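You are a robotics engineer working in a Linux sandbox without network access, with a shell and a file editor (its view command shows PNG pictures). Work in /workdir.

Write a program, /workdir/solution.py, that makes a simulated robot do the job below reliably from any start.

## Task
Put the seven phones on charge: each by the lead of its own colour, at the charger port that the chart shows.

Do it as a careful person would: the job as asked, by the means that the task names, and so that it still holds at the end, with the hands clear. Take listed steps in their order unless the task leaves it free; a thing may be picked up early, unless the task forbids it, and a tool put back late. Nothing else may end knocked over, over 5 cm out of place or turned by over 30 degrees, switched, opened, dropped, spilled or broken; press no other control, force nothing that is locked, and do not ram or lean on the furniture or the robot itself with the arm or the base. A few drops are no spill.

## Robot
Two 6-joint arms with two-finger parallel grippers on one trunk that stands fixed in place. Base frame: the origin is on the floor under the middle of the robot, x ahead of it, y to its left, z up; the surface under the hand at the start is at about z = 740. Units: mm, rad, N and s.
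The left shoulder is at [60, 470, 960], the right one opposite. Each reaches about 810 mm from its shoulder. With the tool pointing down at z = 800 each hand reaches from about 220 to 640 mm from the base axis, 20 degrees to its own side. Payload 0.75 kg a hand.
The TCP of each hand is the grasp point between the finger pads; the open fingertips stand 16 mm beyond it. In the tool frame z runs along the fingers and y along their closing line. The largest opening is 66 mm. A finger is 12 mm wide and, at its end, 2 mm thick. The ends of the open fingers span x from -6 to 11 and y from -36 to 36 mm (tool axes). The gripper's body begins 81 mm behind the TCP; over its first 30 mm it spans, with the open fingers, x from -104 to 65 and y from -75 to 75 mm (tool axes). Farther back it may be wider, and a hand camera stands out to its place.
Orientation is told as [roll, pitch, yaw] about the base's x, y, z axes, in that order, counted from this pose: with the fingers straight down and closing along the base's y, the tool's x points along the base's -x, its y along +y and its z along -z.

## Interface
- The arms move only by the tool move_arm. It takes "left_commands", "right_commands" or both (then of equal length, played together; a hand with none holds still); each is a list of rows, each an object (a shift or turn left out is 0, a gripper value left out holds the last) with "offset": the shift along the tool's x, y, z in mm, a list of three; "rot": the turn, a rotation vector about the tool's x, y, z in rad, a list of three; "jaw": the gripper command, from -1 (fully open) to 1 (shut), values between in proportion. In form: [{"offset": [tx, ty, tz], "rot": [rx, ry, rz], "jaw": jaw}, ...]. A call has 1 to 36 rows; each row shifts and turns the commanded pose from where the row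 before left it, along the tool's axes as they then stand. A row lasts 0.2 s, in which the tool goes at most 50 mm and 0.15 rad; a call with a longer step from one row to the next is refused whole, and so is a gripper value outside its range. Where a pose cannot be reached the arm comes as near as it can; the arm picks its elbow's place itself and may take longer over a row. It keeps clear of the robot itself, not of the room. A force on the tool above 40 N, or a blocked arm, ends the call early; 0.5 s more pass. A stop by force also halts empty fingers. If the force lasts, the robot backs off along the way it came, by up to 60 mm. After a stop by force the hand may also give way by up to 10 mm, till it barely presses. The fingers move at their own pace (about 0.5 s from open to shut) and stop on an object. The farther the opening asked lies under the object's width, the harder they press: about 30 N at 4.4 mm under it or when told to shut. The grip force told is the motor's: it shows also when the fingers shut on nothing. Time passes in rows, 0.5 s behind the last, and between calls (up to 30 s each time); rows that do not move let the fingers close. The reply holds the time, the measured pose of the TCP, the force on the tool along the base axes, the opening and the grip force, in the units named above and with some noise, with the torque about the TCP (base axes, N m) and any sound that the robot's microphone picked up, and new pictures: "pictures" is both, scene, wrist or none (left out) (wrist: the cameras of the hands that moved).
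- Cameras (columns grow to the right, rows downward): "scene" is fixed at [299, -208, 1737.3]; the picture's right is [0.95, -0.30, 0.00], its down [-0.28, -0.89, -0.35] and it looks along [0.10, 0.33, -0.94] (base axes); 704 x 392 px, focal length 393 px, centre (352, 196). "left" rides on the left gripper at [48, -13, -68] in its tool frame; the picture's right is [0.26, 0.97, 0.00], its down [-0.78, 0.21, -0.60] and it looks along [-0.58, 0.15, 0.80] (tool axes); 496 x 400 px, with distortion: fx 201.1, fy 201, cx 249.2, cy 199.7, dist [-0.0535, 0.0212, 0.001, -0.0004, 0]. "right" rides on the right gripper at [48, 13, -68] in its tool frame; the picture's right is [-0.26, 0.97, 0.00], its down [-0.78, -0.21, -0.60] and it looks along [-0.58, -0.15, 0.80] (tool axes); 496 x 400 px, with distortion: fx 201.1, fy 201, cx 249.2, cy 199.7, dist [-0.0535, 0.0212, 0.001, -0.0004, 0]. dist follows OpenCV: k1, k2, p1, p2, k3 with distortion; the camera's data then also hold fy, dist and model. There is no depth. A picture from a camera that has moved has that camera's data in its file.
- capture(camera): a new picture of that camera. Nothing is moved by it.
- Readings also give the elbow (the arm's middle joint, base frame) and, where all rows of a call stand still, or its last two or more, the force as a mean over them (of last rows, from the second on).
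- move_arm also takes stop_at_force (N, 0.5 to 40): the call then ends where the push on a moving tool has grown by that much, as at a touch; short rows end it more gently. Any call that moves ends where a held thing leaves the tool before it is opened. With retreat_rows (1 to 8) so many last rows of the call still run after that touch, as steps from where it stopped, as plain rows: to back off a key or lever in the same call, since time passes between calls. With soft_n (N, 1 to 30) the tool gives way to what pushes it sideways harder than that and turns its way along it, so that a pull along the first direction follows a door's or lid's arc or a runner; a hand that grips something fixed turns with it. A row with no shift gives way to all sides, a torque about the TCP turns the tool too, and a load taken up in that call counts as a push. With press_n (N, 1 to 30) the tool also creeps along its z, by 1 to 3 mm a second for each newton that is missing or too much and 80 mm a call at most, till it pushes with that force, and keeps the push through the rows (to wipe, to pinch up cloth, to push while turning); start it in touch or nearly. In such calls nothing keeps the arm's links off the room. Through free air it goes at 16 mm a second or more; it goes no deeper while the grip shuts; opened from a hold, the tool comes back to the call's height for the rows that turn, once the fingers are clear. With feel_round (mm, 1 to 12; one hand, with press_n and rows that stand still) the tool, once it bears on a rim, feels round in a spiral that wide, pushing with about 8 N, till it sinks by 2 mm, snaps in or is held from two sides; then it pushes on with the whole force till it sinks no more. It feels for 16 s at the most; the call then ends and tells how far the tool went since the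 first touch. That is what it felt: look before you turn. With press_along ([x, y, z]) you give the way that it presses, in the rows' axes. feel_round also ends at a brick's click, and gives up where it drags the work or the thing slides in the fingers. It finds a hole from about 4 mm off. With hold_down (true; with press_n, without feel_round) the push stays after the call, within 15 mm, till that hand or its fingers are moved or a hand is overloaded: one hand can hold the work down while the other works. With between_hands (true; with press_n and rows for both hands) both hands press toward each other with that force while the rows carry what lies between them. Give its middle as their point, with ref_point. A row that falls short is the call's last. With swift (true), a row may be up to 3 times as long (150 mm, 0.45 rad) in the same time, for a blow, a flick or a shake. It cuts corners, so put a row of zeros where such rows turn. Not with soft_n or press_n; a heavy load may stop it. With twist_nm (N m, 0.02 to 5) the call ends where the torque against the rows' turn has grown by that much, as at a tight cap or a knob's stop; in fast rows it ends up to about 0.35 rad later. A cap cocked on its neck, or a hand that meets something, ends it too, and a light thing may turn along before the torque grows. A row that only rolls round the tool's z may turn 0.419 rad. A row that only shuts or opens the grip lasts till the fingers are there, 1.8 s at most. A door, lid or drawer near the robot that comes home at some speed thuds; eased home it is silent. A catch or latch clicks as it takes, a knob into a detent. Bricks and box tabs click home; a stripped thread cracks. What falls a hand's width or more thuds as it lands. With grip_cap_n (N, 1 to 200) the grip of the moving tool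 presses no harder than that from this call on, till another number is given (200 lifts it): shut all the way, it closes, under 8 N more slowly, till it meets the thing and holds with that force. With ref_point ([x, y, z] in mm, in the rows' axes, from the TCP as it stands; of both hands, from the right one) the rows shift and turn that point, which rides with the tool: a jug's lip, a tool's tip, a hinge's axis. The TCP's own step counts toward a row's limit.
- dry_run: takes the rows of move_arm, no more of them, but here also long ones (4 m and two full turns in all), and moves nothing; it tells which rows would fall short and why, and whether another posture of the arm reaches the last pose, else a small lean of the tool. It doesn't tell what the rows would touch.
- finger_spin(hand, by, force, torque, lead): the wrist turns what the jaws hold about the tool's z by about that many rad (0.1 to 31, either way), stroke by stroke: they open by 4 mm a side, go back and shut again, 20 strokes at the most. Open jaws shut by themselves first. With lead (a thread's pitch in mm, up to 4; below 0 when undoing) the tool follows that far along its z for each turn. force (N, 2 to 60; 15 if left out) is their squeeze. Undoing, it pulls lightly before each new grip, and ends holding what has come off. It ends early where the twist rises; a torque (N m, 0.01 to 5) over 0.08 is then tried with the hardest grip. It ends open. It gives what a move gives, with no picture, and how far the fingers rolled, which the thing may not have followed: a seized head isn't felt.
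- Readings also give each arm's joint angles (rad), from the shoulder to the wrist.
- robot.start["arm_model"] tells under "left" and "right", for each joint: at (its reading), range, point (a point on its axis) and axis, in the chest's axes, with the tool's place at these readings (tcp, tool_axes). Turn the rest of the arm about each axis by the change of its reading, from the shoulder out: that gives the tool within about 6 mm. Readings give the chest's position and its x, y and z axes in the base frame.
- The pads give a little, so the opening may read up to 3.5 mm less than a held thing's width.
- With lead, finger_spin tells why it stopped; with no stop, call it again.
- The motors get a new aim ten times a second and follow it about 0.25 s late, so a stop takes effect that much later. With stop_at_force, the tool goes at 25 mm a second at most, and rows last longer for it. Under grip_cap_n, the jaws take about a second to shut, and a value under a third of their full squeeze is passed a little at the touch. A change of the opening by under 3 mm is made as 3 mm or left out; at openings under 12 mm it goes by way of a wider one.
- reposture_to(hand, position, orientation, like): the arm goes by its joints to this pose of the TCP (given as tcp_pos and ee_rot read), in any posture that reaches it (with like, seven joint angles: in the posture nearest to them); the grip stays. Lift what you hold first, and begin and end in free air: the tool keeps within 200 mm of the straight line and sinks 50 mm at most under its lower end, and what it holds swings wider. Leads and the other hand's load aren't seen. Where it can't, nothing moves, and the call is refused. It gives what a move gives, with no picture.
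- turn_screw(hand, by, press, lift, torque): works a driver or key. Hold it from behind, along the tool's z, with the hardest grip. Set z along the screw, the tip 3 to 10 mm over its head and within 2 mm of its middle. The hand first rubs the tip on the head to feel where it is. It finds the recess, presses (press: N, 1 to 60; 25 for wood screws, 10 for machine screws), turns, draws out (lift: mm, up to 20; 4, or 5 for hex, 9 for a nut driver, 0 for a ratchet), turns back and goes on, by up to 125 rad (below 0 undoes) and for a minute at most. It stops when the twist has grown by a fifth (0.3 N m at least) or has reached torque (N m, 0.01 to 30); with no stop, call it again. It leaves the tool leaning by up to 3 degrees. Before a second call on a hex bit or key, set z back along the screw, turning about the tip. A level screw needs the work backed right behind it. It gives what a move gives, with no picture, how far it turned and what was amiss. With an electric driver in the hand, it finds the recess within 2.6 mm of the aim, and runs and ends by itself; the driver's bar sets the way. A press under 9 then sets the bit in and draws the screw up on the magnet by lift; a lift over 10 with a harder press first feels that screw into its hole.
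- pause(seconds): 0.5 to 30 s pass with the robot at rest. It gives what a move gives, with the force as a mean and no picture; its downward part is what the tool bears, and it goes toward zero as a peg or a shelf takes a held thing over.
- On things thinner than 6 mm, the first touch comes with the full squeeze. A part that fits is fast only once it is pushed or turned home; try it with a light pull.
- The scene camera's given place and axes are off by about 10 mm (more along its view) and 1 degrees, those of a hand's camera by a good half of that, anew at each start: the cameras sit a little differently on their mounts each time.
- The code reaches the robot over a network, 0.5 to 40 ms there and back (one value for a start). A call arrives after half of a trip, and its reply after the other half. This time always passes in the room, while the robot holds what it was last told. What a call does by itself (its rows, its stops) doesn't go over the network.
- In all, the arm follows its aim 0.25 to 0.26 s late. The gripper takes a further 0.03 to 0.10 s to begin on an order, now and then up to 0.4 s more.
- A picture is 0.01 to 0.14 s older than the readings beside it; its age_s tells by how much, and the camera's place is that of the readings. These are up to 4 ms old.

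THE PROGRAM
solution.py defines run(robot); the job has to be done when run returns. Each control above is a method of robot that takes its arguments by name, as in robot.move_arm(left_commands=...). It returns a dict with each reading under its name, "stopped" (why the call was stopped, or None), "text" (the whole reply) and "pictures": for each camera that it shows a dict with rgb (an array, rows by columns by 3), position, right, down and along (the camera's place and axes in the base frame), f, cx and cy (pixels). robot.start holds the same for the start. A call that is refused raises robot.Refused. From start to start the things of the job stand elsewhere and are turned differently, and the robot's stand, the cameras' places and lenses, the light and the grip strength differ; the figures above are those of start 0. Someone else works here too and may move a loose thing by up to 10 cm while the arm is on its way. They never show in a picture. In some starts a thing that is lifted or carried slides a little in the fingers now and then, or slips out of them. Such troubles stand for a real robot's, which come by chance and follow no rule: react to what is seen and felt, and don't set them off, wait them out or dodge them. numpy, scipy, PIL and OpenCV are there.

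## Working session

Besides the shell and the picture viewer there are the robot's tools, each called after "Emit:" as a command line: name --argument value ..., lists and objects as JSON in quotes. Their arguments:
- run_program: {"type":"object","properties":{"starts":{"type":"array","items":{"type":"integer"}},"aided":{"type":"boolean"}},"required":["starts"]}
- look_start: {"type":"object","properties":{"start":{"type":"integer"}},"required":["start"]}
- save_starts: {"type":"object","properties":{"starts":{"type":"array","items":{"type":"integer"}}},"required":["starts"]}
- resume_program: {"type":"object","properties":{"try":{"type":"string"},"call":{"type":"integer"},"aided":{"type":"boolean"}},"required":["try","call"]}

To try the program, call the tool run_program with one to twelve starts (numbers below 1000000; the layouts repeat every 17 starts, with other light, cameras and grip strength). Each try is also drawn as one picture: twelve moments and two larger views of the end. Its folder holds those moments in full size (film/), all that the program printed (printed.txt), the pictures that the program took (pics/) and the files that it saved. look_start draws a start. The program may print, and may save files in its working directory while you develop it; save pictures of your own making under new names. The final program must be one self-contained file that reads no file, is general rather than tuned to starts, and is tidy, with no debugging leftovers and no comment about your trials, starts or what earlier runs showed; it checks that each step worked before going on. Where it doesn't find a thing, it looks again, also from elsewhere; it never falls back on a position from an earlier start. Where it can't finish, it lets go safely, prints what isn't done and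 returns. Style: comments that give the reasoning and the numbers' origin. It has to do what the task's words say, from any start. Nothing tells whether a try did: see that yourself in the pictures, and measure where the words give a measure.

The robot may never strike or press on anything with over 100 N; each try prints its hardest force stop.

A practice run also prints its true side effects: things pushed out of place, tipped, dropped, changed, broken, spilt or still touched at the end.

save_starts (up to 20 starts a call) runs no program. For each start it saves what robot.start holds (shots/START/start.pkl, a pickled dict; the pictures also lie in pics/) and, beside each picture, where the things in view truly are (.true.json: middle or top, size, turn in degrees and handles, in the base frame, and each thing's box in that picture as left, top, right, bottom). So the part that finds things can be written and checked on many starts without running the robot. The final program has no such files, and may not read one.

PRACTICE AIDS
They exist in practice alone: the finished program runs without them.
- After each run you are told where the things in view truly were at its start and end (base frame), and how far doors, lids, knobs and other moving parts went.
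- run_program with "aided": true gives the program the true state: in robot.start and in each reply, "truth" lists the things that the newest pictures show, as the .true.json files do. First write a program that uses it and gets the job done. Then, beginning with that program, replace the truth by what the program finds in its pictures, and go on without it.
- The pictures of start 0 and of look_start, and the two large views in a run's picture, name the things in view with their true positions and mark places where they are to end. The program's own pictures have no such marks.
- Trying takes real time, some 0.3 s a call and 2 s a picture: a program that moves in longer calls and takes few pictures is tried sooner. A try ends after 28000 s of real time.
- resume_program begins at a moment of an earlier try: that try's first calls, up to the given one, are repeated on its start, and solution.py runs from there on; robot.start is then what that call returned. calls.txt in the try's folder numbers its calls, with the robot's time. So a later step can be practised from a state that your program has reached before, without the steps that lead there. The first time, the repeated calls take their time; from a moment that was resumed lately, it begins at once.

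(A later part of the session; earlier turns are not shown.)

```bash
                self.read_labels(arm, picture)
            note('  cal', fit and (fit.share, len(fit.seated), arm.hand.minus(c) * SC))  #dev

    def calibrate(self, arm):
        """The joints read degrees wrong; views of the station from several postures tell by how much."""
        self.find_mount(self.use(arm))
        self.find_station(arm)
        y = 75 if arm.side == "left" else -130
        for x, dy, z, lean, heading in ((-60, 0, 140, 35, 0), (-30, 50, 115, 20, 0), (-80, 80, 100, 15, -20),
                                        (-80, -40, 90, 35, 15), (-70, 0, 70, 35, 0)):
            self.look_at_station(arm, aim([x, y + dy * arm.sign, z], lean * DEG, heading * arm.sign * DEG))
        arm.rise()
        note(arm.state * np.r_[1, 1, 1, [57.3] * 7, SC, SC])  #dev

    def read_chart(self):
        """Gives each plug its mouth, looking again from further places while anything is in doubt."""
        for y in (0, 120, -120, 220, -220, 60, -60, 170, -170):
            ports, slots = settle(self.chart), settle(self.phones)
            note('chart', ports, slots, len(self.chart), len(self.phones))  #dev
            if ports and slots:
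                for colour in COLOURS:
                    self.mouths[End(colour, WIDE)] = port_place(ports[colour])
                    self.mouths[End(colour, NARROW)] = socket_place(slots[colour])
                return
            self.look_at_station(self.arms[y < -50], aim([-50, y, 140], 25 * DEG))
        raise Trouble("the chart or the phones' colours cannot be read")

    # ---- finding plugs

    def overlook(self, spot, height):
        """A picture from above this spot, by the hand that gets there with least ado."""
        def view(arm, slant):
            # With the fingers 8 degrees back from the line of sight, they hide nothing near the spot.
            hand = aim([0, 0, 0], (slant - 8) * DEG)
            hand = hand.shifted(spot + height * (turn(-slant * DEG * Y) @ Z) - hand(arm.mount.p))
            return min(arm.ease(hand), 8) - 3 * (arm in self.parked) - slant / 8, arm, hand

        _, arm, hand = max((view(arm, slant) for arm in self.arms for slant in (0, 10, 20, 30, 40)), key=lambda v: v[0])
        self.use(arm).travel(hand, opening=66, look=True)
        picture = arm.picture()
        arm.locate(picture)
        uv, shown = table_view(picture, arm.camera, TABLE, steep=0.6)
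        leads = np.max([likeness(picture, colour) for colour in COLOURS], 0)
        self.clutter[shown] = sample(leads, uv[shown]) > 0
        return arm, picture

    def sightings(self, arm, picture, colour, around, level=0.0):
        """Loose plugs of this colour."""
        plugged = [arm.camera.inv()(body_corners(end.plug, 3.0) + self.mouths[end])
                   for end in self.seated if end.colour == colour]
        kinds = [plug for plug in (WIDE, NARROW) if End(colour, plug) not in self.seated]
        return spot_plugs(picture, arm.camera, colour, kinds, around, level, picture.cover(plugged))

    def survey(self):
        best = {}
        for spot in SURVEY:
            arm, picture = self.overlook(spot, 230)
            for colour in COLOURS:
                for one in self.sightings(arm, picture, colour, spot):
                    end = End(colour, one.plug)
                    if one.score > best.get(end, 0):
                        best[end], self.seen[end] = one.score, one.pose
        for end in best: note('  seen', end.colour, end.plug.name, best[end], self.seen[end].p, self.seen[end].heading / DEG)  #dev

    def sitting(self, end):
        """The plug's pose if it sticks in its mouth, however deep; else None."""
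        mouth, prior = self.mouths[end], spread(4, 1, 0.7, 2 * DEG, 3 * DEG, 4 * DEG)
        for aside in (0, 35, -35):
            arm, picture = self.overlook((mouth - 20 * X + aside * Y) * [1, 1, 0], mouth[2] + 120)
            fit = max((fit_plug(picture, arm.camera, *end, Pose(p=mouth - out * X), prior) for out in (0.5, 5)),
                      key=lambda f: f.share)
            snap(picture, arm.camera, end.plug, fit.pose)  #dev
            note('  sitting', end.colour, end.plug.name, fit.share, fit.pose.minus(Pose(p=mouth)) * SC, tru(arm.reply, f'{end.plug.name} {end.colour} plug'))  #dev
            if fit.share > 0.6 and shows(picture, arm.camera, *end, fit.pose):
                return fit.pose
        return None

    def inspect(self, end):
        """Home, the body stands 0.6 mm off the face; before its last jump, over 3 mm."""
        pose = self.sitting(end)
        if pose and pose.p[0] > self.mouths[end][0] - 2:
            self.seated.add(end)
        else:
            self.seated.discard(end)
        if not pose:
            self.offered.discard(end)
        return pose

    def find(self, end):
        """Looks where the plug last was, then before its lead's port, then all over the table."""
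        port = self.mouths[End(end.colour, WIDE)]
        last = self.seen.get(end, Pose(p=port - 70 * X))(-end.plug.length / 2 * X) * [1, 1, 0]
        spots = [(last, 170), ((port - 70 * X) * [1, 1, 0], 200)]
        spots += [(spot, 230) for spot in sorted(SURVEY, key=lambda spot: np.linalg.norm(spot - last))]
        best, found = -np.inf, None
        for spot, height in spots:
            # No two looks are quite alike, so that one unlucky sheen or overlap does not come back.
            arm, picture = self.overlook(spot + np.r_[self.chance.uniform(-15, 15, 2), 0], height)
            sightings = self.sightings(arm, picture, end.colour, spot)
            for one in sightings or self.sightings(arm, picture, end.colour, spot, CHARGER_TOP):
                doubts = sum(who == end and np.linalg.norm(place - one.middle) < 15 for who, place in self.doubted)
                score = one.score - 0.15 * doubts - 0.3 * (one.plug is not end.plug)
                note('  find', spot, one.plug.name, one.score, score, one.pose.p, one.pose.heading / DEG)  #dev
                snap(picture, arm.camera, one.plug, one.pose)  #dev
                if score > best:
                    best, found = score, one.pose
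            if best > 0.72:
                break
        if found is None:
            raise Trouble("the plug is not to be seen")
        self.seen[end] = found
        return found

    # ---- choosing how to take them

    @property
    def columns(self):
        """What stands firm: charger, rack, and the seated plugs with their sleeves."""
        columns = [(0, CHARGER_DEPTH, -CHARGER_HALF, CHARGER_HALF, CHARGER_TOP),
                   (RACK_X, 220, -RACK_HALF, RACK_HALF, PHONE_TOP)]
        for end in self.seated:
            (x, y, z), plug = self.mouths[end], end.plug
            columns.append((x - plug.length - SLEEVE, x, y - plug.width / 2, y + plug.width / 2, z + plug.height / 2))
        return columns

    def grips(self, end, pose, backs):
        """(ease, drawback, grip) for each way to take the plug without striking anything firm."""
        plug, columns = end.plug, self.columns
        points = hand_points(plug.width + 2 * GAP)
        for back in backs:
            # A cord in the strips where the fingers come down would be pinched with the plug.
            strip = np.mgrid[-7:8, 2.5:GAP + 5, 0:1].reshape(3, -1).T + [-back, plug.width / 2, 0]
            crowded = sample(self.clutter, cells(pose(np.r_[strip, strip * [1, -1, 1]]))).mean()
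            for arm in self.arms:
                for lean in LEANS:
                    grip = Grip(arm, lean, back)
                    hand = hand_at(plug, pose, grip)
                    if clearance(hand(points) + 3 * Z, columns) > 2 and (ease := arm.ease(hand)) > 0:
                        drawback = 40 * crowded + abs(back - 15) / 4 + abs(lean / DEG - 30) / 10
                        yield ease, drawback + self.chance.uniform(0, 0.3), grip

    def ease_at_mouth(self, end, grip):
        """Under 15 degrees of lean the fingers' front edges would meet the charger before the plug is home."""
        mouth = Pose(p=self.mouths[end])
        return grip.arm.ease(hand_at(end.plug, mouth, grip)) if grip.lean > 14 * DEG else -np.inf

    def direct_grip(self, end, pose):
        """The best grip that takes the plug all the way into its mouth, or None."""
        options = [(min(ease, self.ease_at_mouth(end, grip), 14), drawback, grip)
                   for ease, drawback, grip in self.grips(end, pose, ON_BODY)]
        best = max((option for option in options if option[0] > 0), key=lambda o: o[0] - o[1], default=None)
        note('  grip', best and (best[0], best[1], best[2].arm.side, best[2].lean / DEG, best[2].back))  #dev
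        return best and best[2]

    def free_place(self, end, grip, near):
        """A bare place, not far off, where this grip can lay the plug and one grip can take it home."""
        onward = [other for other in (Grip(arm, lean, 15) for arm in self.arms for lean in LEANS)
                  if self.ease_at_mouth(end, other) > 0]
        # Near enough to the table's edge for room, yet not so near that the cord's loop hangs over it.
        places = np.mgrid[-160:-59:10, -280:281:10, 0:1].reshape(3, -1).T + end.plug.height / 2 * Z
        crowded = sample(cv2.blur(self.clutter, (23, 25)), cells(places - end.plug.length / 2 * X))
        way = np.linalg.norm((places - near)[:, :2], axis=1)
        for k in np.argsort(crowded + way / 1500 + (way < 30)):
            place = Pose(p=places[k])
            if (grip.arm.ease(hand_at(end.plug, place, grip)) > 2
                    and any(other.arm.ease(hand_at(end.plug, place, other)) > 5 for other in onward)):
                note('  place', place.p, crowded[k], way[k])  #dev
                return place
        return None

    # ---- handling them

    def pick(self, end, pose, grip):
        plug, arm = end.plug, self.use(grip.arm)
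        hand = hand_at(plug, pose, grip)
        arm.travel(hand.shifted(75 * Z), opening=plug.width + 2 * GAP)
        for height, reach in ((50, 10), (16, 5)):
            arm.go(hand.shifted(height * Z), look=True)
            picture = arm.picture()
            arm.locate(picture)
            fit = fit_plug(picture, arm.camera, *end, pose, spread(4, 4, 2, 5 * DEG, 5 * DEG, 6 * DEG), reach)
            note('  aim', fit.share, len(fit.seated), fit.pose.minus(pose) * SC, fit.pose.p)  #dev
            snap(picture, arm.camera, plug, fit.pose)  #dev
            if not shows(picture, arm.camera, *end, fit.pose) or np.linalg.norm(fit.pose.p - pose.p) > 15:
                self.doubted.append((end, pose(-plug.length / 2 * X)))
                raise Trouble("the plug is not where it was seen")
            if fit.share > 0.45:
                self.seen[end] = pose = fit.pose
                hand = hand_at(plug, pose, grip)
        for height, gain in ((8, 0.9), (4, 0.6), (0.7, 0.4)):
            arm.nudge((hand.p + height * Z - arm.hand.p) * [gain, gain, 1])
            note('  down', height, arm.hand.minus(hand) * SC, arm.force)  #dev
        arm.grip(0)
        note('  shut', arm.opening, arm.reply[arm.side + '_grasp_force'], arm.hand.minus(hand) * SC)  #dev
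        # The fingers centre and square the plug, and leave the rest of its pose as it was.
        square = hand.inv() @ Pose(turn(pose.heading * Z), pose.p)
        self.hold = Hold(end, grip, square.moved((arm.hand.inv() @ pose).minus(square) * [1, 0, 1, 0, 1, 0]))
        if arm.opening < 1:
            raise Trouble("the fingers shut on nothing")
        if plug is WIDE and abs(arm.opening + 0.6 - NARROW.width) < 1 and grip.back in ON_BODY:
            self.doubted += 2 * [(end, pose(-plug.length / 2 * X))]
            self.let_go()
            raise Trouble("that was the lead's other plug")
        self.hold.lift(self.columns)

    def let_go(self):
        arm, plug, self.hold = self.hold.arm, self.hold.plug, None
        arm.grip(plug.width + 2 * GAP)
        arm.nudge(-45 * arm.hand.R[:, 2], pace=15)
        arm.rise()

    def put_down(self, place):
        self.hold.lay_down(place)
        self.seen[self.hold.end] = place
        self.let_go()

    def shift(self, end, pose):
        """Lays a plug that is hemmed in, turned away or on the other hand's side where it can be taken."""
        options = sorted(self.grips(end, pose, ON_BODY + ON_CORD), key=lambda o: o[1] - min(o[0], 14))
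        for _, _, grip in options[:12]:
            if place := self.free_place(end, grip, pose.p):
                # Cords may have moved since that part of the table was last seen.
                self.overlook(place.p * [1, 1, 0], 200)
                place = self.free_place(end, grip, pose.p) or place
                note('  shift', grip.arm.side, grip.lean / DEG, grip.back)  #dev
                self.pick(end, pose, grip)
                return self.put_down(place)
        raise Trouble("the plug lies where no hand can take it")

    def connect(self, end):
        """One go at getting the plug home, or at least to a better place."""
        pose = self.inspect(end) if end in self.offered else None
        if end in self.seated:
            return
        pose = pose or self.find(end)
        grip = self.direct_grip(end, pose)
        if grip is None:
            return self.shift(end, pose)
        self.pick(end, pose, grip)
        self.hold.check()
        self.seen[end] = Pose(p=self.mouths[end] - 40 * X)
        self.hold.insert(self.mouths[end])
        self.offered.add(end)
        self.let_go()
        self.inspect(end)

    def recover(self):
        """Lays down what is held, rather than dropping it, and takes the hand out of the way."""
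        try:
            if self.hold and self.hold.arm.opening > 1:
                self.hold.lift(self.columns)
                if place := self.free_place(self.hold.end, self.hold.grip, self.hold.tip):
                    self.put_down(place)
        except Trouble as trouble:
            print(f"While laying the plug down, {trouble}.")
        try:
            if self.hold:
                self.let_go()
            for arm in set(self.arms) - self.parked:
                arm.rise()
        except Trouble as trouble:
            print(f"While drawing back, {trouble}.")

    def order(self):
        """The order of leads in which finished ones get least in the way of the rest."""
        def hindrance(first, later):
            port, phone = (self.mouths[End(first, plug)][1] for plug in (WIDE, NARROW))
            # A finished lead's loop reaches some 140 mm out between its two mouths ...
            places = [pose.p for end, pose in self.seen.items() if end.colour == later]
            outside = [max(min(port, phone) - y, y - max(port, phone), -140 - x) for x, y, _ in places]
            # ... and from a phone its cord hangs right across the way into a port below.
            return np.clip(1 - np.divide(outside, 50), 0, 1).sum() + 10 * (abs(phone - self.mouths[End(later, WIDE)][1]) < 20)

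        cost = {pair: hindrance(*pair) for pair in permutations(COLOURS, 2)}
        best = min(permutations(COLOURS), key=lambda order: sum(cost[pair] for pair in combinations(order, 2)))
        note('order', best)  #dev
        # Both ends go in at once, before other leads can push the second one against the charger.
        return [End(colour, plug) for colour in best for plug in (WIDE, NARROW)]

    def prepare(self):
        for arm in self.arms[::-1]:
            self.calibrate(arm)
        self.read_chart()
        self.survey()
        self.ends = self.order()

    def work(self):
        for _ in range(3):
            for end in self.ends:
                for _ in range(6):
                    if end in self.seated:
                        break
                    save_job(self); note('=====', end.colour, end.plug.name, time.process_time())  #dev
                    try:
                        self.connect(end)
                    except Trouble as trouble:
                        note('TROUBLE', trouble)  #dev
                        print(f"The {end.plug.name} {end.colour} plug: {trouble}.")
                        self.recover()
                    overview(self, self.mouths[end][1] * .5, end.colour + ' ' + end.plug.name)  #dev
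            save_job(self); note('===== final', time.process_time())  #dev
            # Later leads may have tugged at earlier ones.
            for end in sorted(self.offered, key=lambda end: self.mouths[end][1]):
                self.inspect(end)
            if len(self.seated) == len(self.ends):
                return
EOF
cat > src/g_run.py <<'EOF'


def run(robot):
    robot = Spy(robot)  #dev
    job = Job(robot)
    try:
        if RESUME: load_job(job, RESUME)  #dev
        else: job.prepare()  #dev
        #final job.prepare()
        job.work()
    except Trouble as trouble:
        print(f"Giving up: {trouble}.")
        job.recover()
    finally: dump(robot.start)  #dev
    for arm in job.arms:
        try:
            job.park(arm)
        except Trouble as trouble:
            print(f"While parking, {trouble}.")
    left = [f"the {plug.name} {colour} plug" for colour in COLOURS for plug in (WIDE, NARROW)
            if End(colour, plug) not in job.seated]
    print("Not plugged in: " + ", ".join(left) + "." if left else "All seven phones are on charge.")
EOF
python - <<'EOF'
p='src/c_plugs.py';s=open(p).read()
a=s.index('def spot_plugs');
s=s[:a]+'''def table_view(picture, camera, points, steep):
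    """Pixels of points on the table, and which of them show, at an elevation whose sine is over `steep`."""
    uv = picture.pixels(camera.inv()(points))
    rays = camera.p - points
    return uv, (picture.inside(uv) & (sample(picture.fingers, uv) == 0) & (unit(rays)[..., 2] > steep)
                & (np.linalg.norm(rays, axis=-1) < 380) & ~on_station(camera.p, points))


def shows(picture, camera, colour, plug, pose):
    """Whether the plug's colour fills most of what should show of its top."""
    top = np.mgrid[2 - plug.length:-2:10j, -4:4:5j, 3:4].reshape(3, -1).T
    uv = picture.pixels(camera.inv()(pose(top)))
    uv = uv[picture.inside(uv) & (sample(picture.fingers, uv) == 0)]
    return len(uv) > 0 and (sample(likeness(picture, colour), uv) > 0).mean() > 0.4


def spot_plugs(picture, camera, colour, kinds, around, level, covered):
    """Plugs of this colour within 170 mm of `around`, best first, on the table or the charger's top."""
    low = around - 170
    x, y = np.mgrid[:340, :340]
    ground = np.stack([x + low[0], y + low[1], np.full(x.shape, level + 4.0)], -1)
    # Flatter than 20 degrees, or from afar, a plug is too few pixels to judge.
    uv, seen = table_view(picture, camera, ground, steep=0.33)
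    seen &= sample(covered, uv) == 0
    if level:
        seen &= (ground[..., 0] > -25) & (abs(ground[..., 1]) < CHARGER_HALF + 15)
    like = np.pad(sample(likeness(picture, colour), uv) * seen, 70)
    # Cords are 4 mm thick and vanish under this opening; bodies do not.
    lumps = cv2.morphologyEx((like > 0).astype(np.uint8), cv2.MORPH_OPEN, cv2.getStructuringElement(2, (9, 9)))
    sightings = []
    for _ in range(8):
        if not lumps.any():
            break
        i, j = np.unravel_index(np.argmax(cv2.blur(lumps.astype(np.float32), (15, 15)) * lumps), lumps.shape)
        middle = np.array([low[0] + i - 70, low[1] + j - 70, level + 4.0])
        ray = camera.p - middle
        score, match = match_body(like[i - 60:i + 61, j - 60:j + 61], colour, ray[:2] / ray[2])
        cv2.circle(lumps, (int(j), int(i)), 12, 0, -1)
        cv2.circle(lumps, (int(j + match.p[1]), int(i + match.p[0])), 20, 0, -1)
        if score > 0.55:
            # Colour bleeds too much to tell the two kinds apart; their edges do it.
            fits = {plug: fit_plug(picture, camera, colour, plug, match.shifted(middle) @ Pose(p=plug.length / 2 * X),
                                   spread(3, 3, 1, 3 * DEG, 3 * DEG, 10 * DEG)) for plug in kinds}
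            plug = max(fits, key=lambda kind: fits[kind].share)
            sightings.append(Sighting((score + fits[plug].share) / 2, plug, fits[plug].pose))
    # One body also matches, less well, when it is taken the wrong way round or half off.
    sightings.sort(key=lambda sighting: -sighting.score)
    return [one for k, one in enumerate(sightings) if one.score > 0.55
            and all(np.linalg.norm(one.middle - better.middle) > 14 for better in sightings[:k])]
'''
open(p,'w').write(s)

p='src/b_station.py';s=open(p).read()
a=s.index('def on_station');b=s.index('def numeral_scores')
s=s[:a]+'''def on_station(eye, points):
    """Which points lie under or, from the eye, behind the charger or the rack."""
    covered, height = False, points[..., 2:]
    for front, half, top in ((0, CHARGER_HALF, CHARGER_TOP), (RACK_X, RACK_HALF, PHONE_TOP)):
        for z in (height, (height + top) / 2, top):
            at = points + (eye - points) * (z - height) / (eye[2] - height)
            covered = covered | ((at[..., 0] > front) & (abs(at[..., 1]) < half) & (height[..., 0] < top))
    return covered


'''+s[b:]
open(p,'w').write(s)

p='src/d_arm.py';s=open(p).read()
s=s.replace('''            if self.reply["stopped"]:
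                self.command = self.told
                return False
        return True
''','''            if self.reply["stopped"]:
                self.command = self.told
                raise Trouble(self.reply["stopped"])
''')
s=s.replace('''        if not self.play(rows, look):
            raise Trouble(f"the {self.side} hand met something")
''','''        self.play(rows, look)
''')
s=s.replace('''    def play(self, rows, look=False, **options):''','''    def play(self, rows, look):''').replace('''rows[first:first + 36]}, **options,
''','''rows[first:first + 36]},
''')
s=s.replace('''    def go(self, *hands, pace=20.0, **more):
        """Straight through these hand poses."""
        self.finish([row for hand in hands for row in self.rows_to(self.chain.forward(self.needs(hand))[0], pace)], **more)
''','''    def go(self, hand, pace=20.0, **more):
        """Straight to this hand pose."""
        self.finish(self.rows_to(self.chain.forward(self.needs(hand))[0], pace), **more)
''')
s=s.replace('''        way = self.chain.forward(q)[0].p - self.command.p
        count = int(max(abs(q - start).max() / 0.12, np.linalg.norm(way) / 32)) + 1
        self.finish([row for k in range(1, count + 1)
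                     for row in self.rows_to(self.chain.forward(start + (q - start) * k / count)[0], 45.0)], **more)
''','''        goal = self.chain.forward(q)[0].p
        count = int(max(abs(q - start).max() / 0.12, np.linalg.norm(goal - self.command.p) / 32)) + 1
        floor, rows = min(goal[2], self.command.p[2]), []
        for k in range(1, count + 1):
            # The joints' way is an arc, which must not sag toward the table.
            pose = self.chain.forward(start + (q - start) * k / count)[0]
            rows += self.rows_to(pose.shifted(max(floor - pose.p[2], 0) * Z), 45.0)
        self.finish(rows, **more)
''')
s=s.replace('''self.command.shifted(turn(self.state[3] * Z) @ shift), pace, 2), **more)
''','''self.command.shifted(self.in_base(shift)), pace, 2), **more)

    def rise(self):
        """Up to where the fingertips pass 25 mm over the phones."""
        if self.hand.p[2] < 100:
            self.nudge((105 - self.hand.p[2]) * Z, pace=20)
''')
s=s.replace('''        force = turn(self.state[3] * Z) @ force
''','''        force = self.in_base(force)
''')
s=s.replace('''    def camera_at(self''','''    def in_base(self, vector):
        return turn(self.state[3] * Z) @ vector

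    def camera_at(self''')
open(p,'w').write(s)

p='dev/devbase.py';s=open(p).read()
a=s.index('def save_job');b=s.index('def dump')
s=s[:a]+'''def save_job(job,name=None):
    k=lambda e:(e.colour,e.plug.name)
    pickle.dump(dict(arms={a.side:dict(state=a.state,doubt=a.doubt,wood=a.wood,mount=(a.mount.R,a.mount.p),command=(a.command.R,a.command.p)) for a in job.arms},
      parked=[a.side for a in job.parked],seen={k(e):(v.R,v.p) for e,v in job.seen.items()},seated=[k(e) for e in job.seated],offered=[k(e) for e in job.offered],
      mouths={k(e):v for e,v in job.mouths.items()},ends=[k(e) for e in job.ends],clutter=job.clutter.astype(np.float16)),open(name or 'job%d.pkl'%CALL[0],'wb'))
def load_job(job,name):
    d=pickle.load(open(name,'rb'));E=lambda k:End(k[0],{'wide':WIDE,'narrow':NARROW}[k[1]])
    for a in job.arms:
        v=d['arms'][a.side];a.state=v['state'];a.doubt=v['doubt'];a.wood=v['wood'];a.mount=Pose(*v['mount']);a.command=Pose(*v['command'])
    job.parked={a for a in job.arms if a.side in d['parked']}
    job.seen={E(k):Pose(*v) for k,v in d['seen'].items()};job.seated={E(k) for k in d['seated']};job.offered={E(k) for k in d['offered']}
    job.mouths={E(k):v for k,v in d['mouths'].items()};job.ends=[E(k) for k in d['ends']];job.clutter=d['clutter'].astype(np.float32)
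'''+s[b:]
s=s.replace("def overview(job,y=0,label=''):\n","def overview(job,y=0,label=''):\n    if not OVERVIEW: return\n").replace("DBG=[];","RESUME=None;OVERVIEW=False;DBG=[];")
open(p,'w').write(s)
EOF
cat > dev/mk.sh <<'EOF'
#!/bin/bash
# dev build: dev/mk.sh 'RESUME="..."' 'OVERVIEW=True'
cd /workdir; cat src/[a-y]_*.py dev/devbase.py > solution.py; for l in "$@"; do echo "$l" >> solution.py; done; python -c "import ast;ast.parse(open('solution.py').read())"
EOF
cat > dev/final.sh <<'EOF'
#!/bin/bash
cd /workdir; cat src/[a-y]_*.py | grep -v '#dev$' | sed 's/#final //' > solution.py; python -c "import ast;ast.parse(open('solution.py').read())"
EOF
chmod +x dev/*.sh; dev/mk.sh OVERVIEW=True; python -m pyflakes solution.py 2>/dev/null | head
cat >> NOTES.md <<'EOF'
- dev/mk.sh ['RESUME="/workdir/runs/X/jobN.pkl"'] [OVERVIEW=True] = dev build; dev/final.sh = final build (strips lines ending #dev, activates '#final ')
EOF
cat > dev/t16.py <<'EOF'
exec(open('/workdir/dev/lib.py').read())
start,logs=pickle.load(open('runs/017_start8/log.pkl','rb'))
job=Job(Fake(start));d=pickle.load(open('runs/017_start8/job29.pkl','rb'))
for a in job.arms:
    v=d['arms'][a.side];a.state=v['state'];a.doubt=v['doubt'];a.wood=v['wood'];a.mount=Pose(*v['mount'])
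job.seen={End(k[0],{'wide':WIDE,'narrow':NARROW}[k[1]]):Pose(*v) for k,v in d['seen'].items()}
for c in COLOURS: job.mouths[End(c,WIDE)]=port_place(PORTS[c]);job.mouths[End(c,NARROW)]=socket_place(SLOTS[c])
ends=job.order()
for e in ends:
    t=time.time();g=job.direct_grip(e,job.seen[e]);print(e.colour,e.plug.name,job.seen[e].p,time.time()-t)
    if g is None:
        o=sorted(job.grips(e,job.seen[e],ON_BODY+ON_CORD),key=lambda o:o[1]-min(o[0],14));print(o[0][:2],o[0][2].arm.side,o[0][2][1:]);job.free_place(e,o[0][2],job.seen[e].p);print(time.time()-t)
EOF
python dev/t16.py
```

```text
order (white red purple green orange blue yellow)
  grip (13.11 13.77 left 15.00 15)
white wide [-47.78 281.8    4.33] 0.41736412048339844
  grip (14 13.60 left 15.00 15)
white narrow [-49.49 236.41   3.86] 0.47718334197998047
  grip (14 12.03 left 30.00 15)
red wide [-175.87  210.56    4.16] 0.4825911521911621
  grip (14 12.67 left 25.00 15)
red narrow [-152.    171.49    3.91] 0.4347684383392334
  grip (14 12.12 right 30.00 15)
purple wide [-133.14  -69.68    4.3 ] 0.2968893051147461
  grip (14 12.24 right 30.00 15)
purple narrow [-111.19 -110.37    4.14] 0.17675232887268066
  grip (14 12.17 left 30.00 15)
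green wide [-121.07   35.41    4.74] 0.3849787712097168
  grip (14 12.12 left 30.00 15)
green narrow [-115.27  -10.14    3.95] 0.41835522651672363
  grip (11.99 12.71 right 35.00 15)
orange wide [ -60.3  -286.3     4.49] 0.45710015296936035
  grip (13.62 13.20 right 20.00 15)
orange narrow [ -58.83 -332.83    3.97] 0.4436330795288086
  grip None
blue wide [-118.74 -172.22    4.13] 0.6067030429840088
(18.50906026352922, 12.152419259026887) right (0.5235987755982988, 15)
  place [-140.   -150.      4.38] 0.30 30.76
1.4932644367218018
  grip (3.75 13.01 right 40.00 15)
blue narrow [-109.25 -217.32    3.78] 0.5273680686950684
  grip (14 12.02 left 30.00 15)
yellow wide [-36.9   57.8    4.09] 0.476332426071167
  grip (14 12.24 left 30.00 15)
yellow narrow [-37.63  12.9    4.21] 0.4767153263092041
```

Emit:
run_program --starts '[8,3]' --aided true

```text
start 8: the program ran to its end; ended at 3983 s after 2003 calls; force stops 15, the hardest at 46 N; side effects: none; picture: runs/019_start8/film.png
truly, at the start (base frame, mm): red lead middle [250.0, 216.0, 742.0]; wide red plug middle [326.0, 295.0, 744.0], turned -56.0 degrees; narrow red plug middle [350.0, 256.0, 744.0], turned -56.0 degrees; white lead middle [345.0, 347.0, 742.0]; wide white plug middle [452.0, 372.0, 744.0], turned -89.0 degrees; narrow white plug middle [451.0, 326.0, 744.0], turned -89.0 degrees; green lead middle [278.0, 82.0, 742.0]; wide green plug middle [380.0, 123.0, 744.0], turned -80.0 degrees; narrow green plug middle [385.0, 78.0, 744.0], turned -80.0 degrees; yellow lead middle [357.0, 119.0, 743.0]; wide yellow plug middle [463.0, 148.0, 744.0], turned -88.0 degrees; narrow yellow plug middle [463.0, 102.0, 744.0], turned -88.0 degrees; blue lead middle [284.0,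 -134.0, 742.0]; wide blue plug middle [382.0, -85.0, 744.0], turned -76.0 degrees; narrow blue plug middle [391.0, -130.0, 744.0], turned -76.0 degrees; purple lead middle [288.0, -60.0, 742.0]
truly, at the end (base frame, mm): red lead middle [447.0, 253.0, 775.0]; wide red plug middle [500.0, 182.0, 760.0], turned -90.0 degrees; narrow red plug middle [550.0, 341.0, 795.0], turned -87.0 degrees; white lead middle [451.0, 200.0, 782.0]; wide white plug middle [500.0, 228.0, 760.0], turned -89.0 degrees; narrow white plug middle [550.0, 258.0, 796.0], turned 89.0 degrees; green lead middle [458.0, 77.0, 767.0]; wide green plug middle [500.0, 44.0, 760.0], turned -91.0 degrees; narrow green plug middle [501.0, 169.0, 745.0], turned -173.0 degrees; yellow lead middle [424.0, 68.0, 767.0]; wide yellow plug middle [463.0, 118.0, 744.0], turned -95.0 degrees; narrow yellow plug middle [550.0, 90.0, 795.0], turned -89.0 degrees; blue lead middle [413.0, 36.0, 761.0]; wide blue plug middle [500.0, 90.0, 760.0], turned -90.0 degrees; narrow blue plug middle [393.0, 111.0, 749.0], turned 72.0 degrees; purple lead middle [456.0, -114.0, 767.0]
he plug is not to be seen.
The wide orange plug: stopped in row 4 (right hand): the arm was blocked; the commanded pose is now the measured one.
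The wide orange plug: stopped in row 4 (right hand): the force on the tool passed its limit at 40 N (the readings are from after the stop); the commanded pose is now the measured one.
While laying the plug down, stopped in row 4 (right hand): the force on the tool passed its limit at 40 N (the readings are from after the stop); the commanded pose is now the measured one.
The wide orange plug: stopped in row 4 (right hand): the force on the tool passed its limit at 40 N (the readings are from after the stop); the commanded pose is now the measured one.
While laying the plug down, stopped in row 4 (right hand): the force on the tool passed its limit at 40 N (the readings are from after the stop); the commanded pose is now the measured one.
The wide orange plug: stopped in row 4 (right hand): the force on the tool passed its limit at 46 N (the readings are from after the stop); the commanded pose is now the measured one.
The wide orange plug: the plug cannot be made out between the fingers.
The narrow blue plug: stopped in row 13 (right hand): the force on the tool passed its limit at 40 N (the readings are from after the stop); the commanded pose is now the measured one.
While laying the plug down, stopped in row 4 (right hand): the held thing left the tool; the commanded pose is now the measured one.
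The narrow blue plug: the fingers are 1.3 mm apart, which is not the plug's width.
The narrow blue plug: the fingers are 6.9 mm apart, which is not the plug's width.
The narrow blue plug: the plug is not to be seen.
The narrow blue plug: the plug is not to be seen.
The narrow green plug: the plug is not to be seen.
The narrow green plug: the plug is not to be seen.
The narrow green plug: the plug is not to be seen.
The narrow green plug: the plug is not to be seen.
The narrow green plug: the plug lies where no hand can take it.
The narrow green plug: the plug is not to be seen.
The narrow blue plug: the fingers are 8.2 mm apart, which is not the plug's width.
The narrow blue plug: the fingers are 6.9 mm apart, which is not the plug's width.
The narrow blue plug: the plug is not to be seen.
The narrow blue plug: the plug is not to be seen.
The narrow blue plug: the plug is not to be seen.
The narrow blue plug: the plug is not to be seen.
Not plugged in: the narrow green plug, the wide yellow plug, the narrow blue plug.

start 3: the program ran to its end; ended at 3165 s after 1564 calls; force stops 4, the hardest at 40 N; side effects: none; picture: runs/019_start3/film.png
truly, at the start (base frame, mm): red lead middle [431.0, 340.0, 742.0]; wide red plug middle [521.0, 403.0, 744.0], turned -67.0 degrees; narrow red plug middle [537.0, 359.0, 744.0], turned -67.0 degrees; white lead middle [415.0, 501.0, 742.0]; wide white plug middle [525.0, 498.0, 744.0], turned -104.0 degrees; narrow white plug middle [512.0, 454.0, 744.0], turned -104.0 degrees; green lead middle [332.0, 153.0, 742.0]; wide green plug middle [435.0, 172.0, 744.0], turned -94.0 degrees; narrow green plug middle [442.0, 132.0, 744.0], turned -95.0 degrees; yellow lead middle [374.0, 223.0,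 742.0]; wide yellow plug middle [471.0, 279.0, 744.0], turned -67.0 degrees; narrow yellow plug middle [479.0, 236.0, 744.0], turned -73.0 degrees; blue lead middle [409.0, -72.0, 742.0]; wide blue plug middle [511.0, -113.0, 744.0], turned -124.0 degrees; narrow blue plug middle [484.0, -150.0, 744.0], turned -124.0 degrees; purple lead middle [381.0, 38.0, 742.0]
truly, at the end (base frame, mm): red lead middle [449.0, 289.0, 761.0]; wide red plug middle [500.0, 232.0, 760.0], turned -91.0 degrees; narrow red plug middle [550.0, 391.0, 795.0], turned -87.0 degrees; white lead middle [444.0, 337.0, 768.0]; wide white plug middle [500.0, 278.0, 760.0], turned -90.0 degrees; narrow white plug middle [549.0, 310.0, 795.0], turned -99.0 degrees; green lead middle [447.0, 184.0, 759.0]; wide green plug middle [500.0, 94.0, 760.0], turned -91.0 degrees; narrow green plug middle [548.0, 229.0, 796.0], turned -112.0 degrees; yellow lead middle [396.0, 213.0, 751.0]; wide yellow plug middle [500.0, 186.0, 760.0], turned -90.0 degrees; narrow yellow plug middle [348.0, 137.0, 747.0], turned -109.0 degrees; blue lead middle [427.0, 73.0, 763.0]; wide blue plug middle [500.0, 140.0, 760.0], turned -90.0 degrees; narrow blue plug middle [549.0, 55.0, 795.0], turned -87.0 degrees; purple lead middle [373.0, 26.0, 753.0]
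 plug: stopped in row 3 (left hand): the force on the tool passed its limit at 40 N (the readings are from after the stop); the commanded pose is now the measured one.
The narrow yellow plug: the fingers are 6.8 mm apart, which is not the plug's width.
The narrow yellow plug: the fingers are 6.8 mm apart, which is not the plug's width.
The narrow yellow plug: the fingers are 6.8 mm apart, which is not the plug's width.
The narrow yellow plug: the plug is not to be seen.
solution.py:495: RuntimeWarning: invalid value encountered in sqrt
  out = lean * unit(view) + side * np.sqrt(1 - lean ** 2) * np.cross(axes[a], unit(view))
The narrow purple plug: the plug is not to be seen.
The narrow purple plug: the fingers are 6.8 mm apart, which is not the plug's width.
The narrow purple plug: the fingers are 6.8 mm apart, which is not the plug's width.
The narrow purple plug: the plug is not to be seen.
The narrow purple plug: the fingers are 6.8 mm apart, which is not the plug's width.
The narrow yellow plug: the fingers are 6.8 mm apart, which is not the plug's width.
The narrow yellow plug: the fingers are 6.8 mm apart, which is not the plug's width.
The narrow yellow plug: the fingers are 6.8 mm apart, which is not the plug's width.
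The narrow yellow plug: the fingers are 6.8 mm apart, which is not the plug's width.
The narrow yellow plug: the fingers are 6.8 mm apart, which is not the plug's width.
The narrow yellow plug: the fingers are 6.8 mm apart, which is not the plug's width.
The narrow purple plug: the fingers are 6.8 mm apart, which is not the plug's width.
The narrow purple plug: the fingers are 6.8 mm apart, which is not the plug's width.
The narrow purple plug: the fingers are 6.8 mm apart, which is not the plug's width.
The narrow purple plug: the fingers are 6.8 mm apart, which is not the plug's width.
The narrow purple plug: the fingers are 6.8 mm apart, which is not the plug's width.
The narrow yellow plug: the fingers are 6.8 mm apart, which is not the plug's width.
The narrow yellow plug: the fingers are 6.8 mm apart, which is not the plug's width.
The narrow yellow plug: the fingers are 6.8 mm apart, which is not the plug's width.
The narrow yellow plug: the fingers are 6.8 mm apart, which is not the plug's width.
The narrow yellow plug: the fingers are 6.8 mm apart, which is not the plug's width.
The narrow yellow plug: the fingers are 6.8 mm apart, which is not the plug's width.
Not plugged in: the narrow yellow plug, the narrow purple plug.
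```

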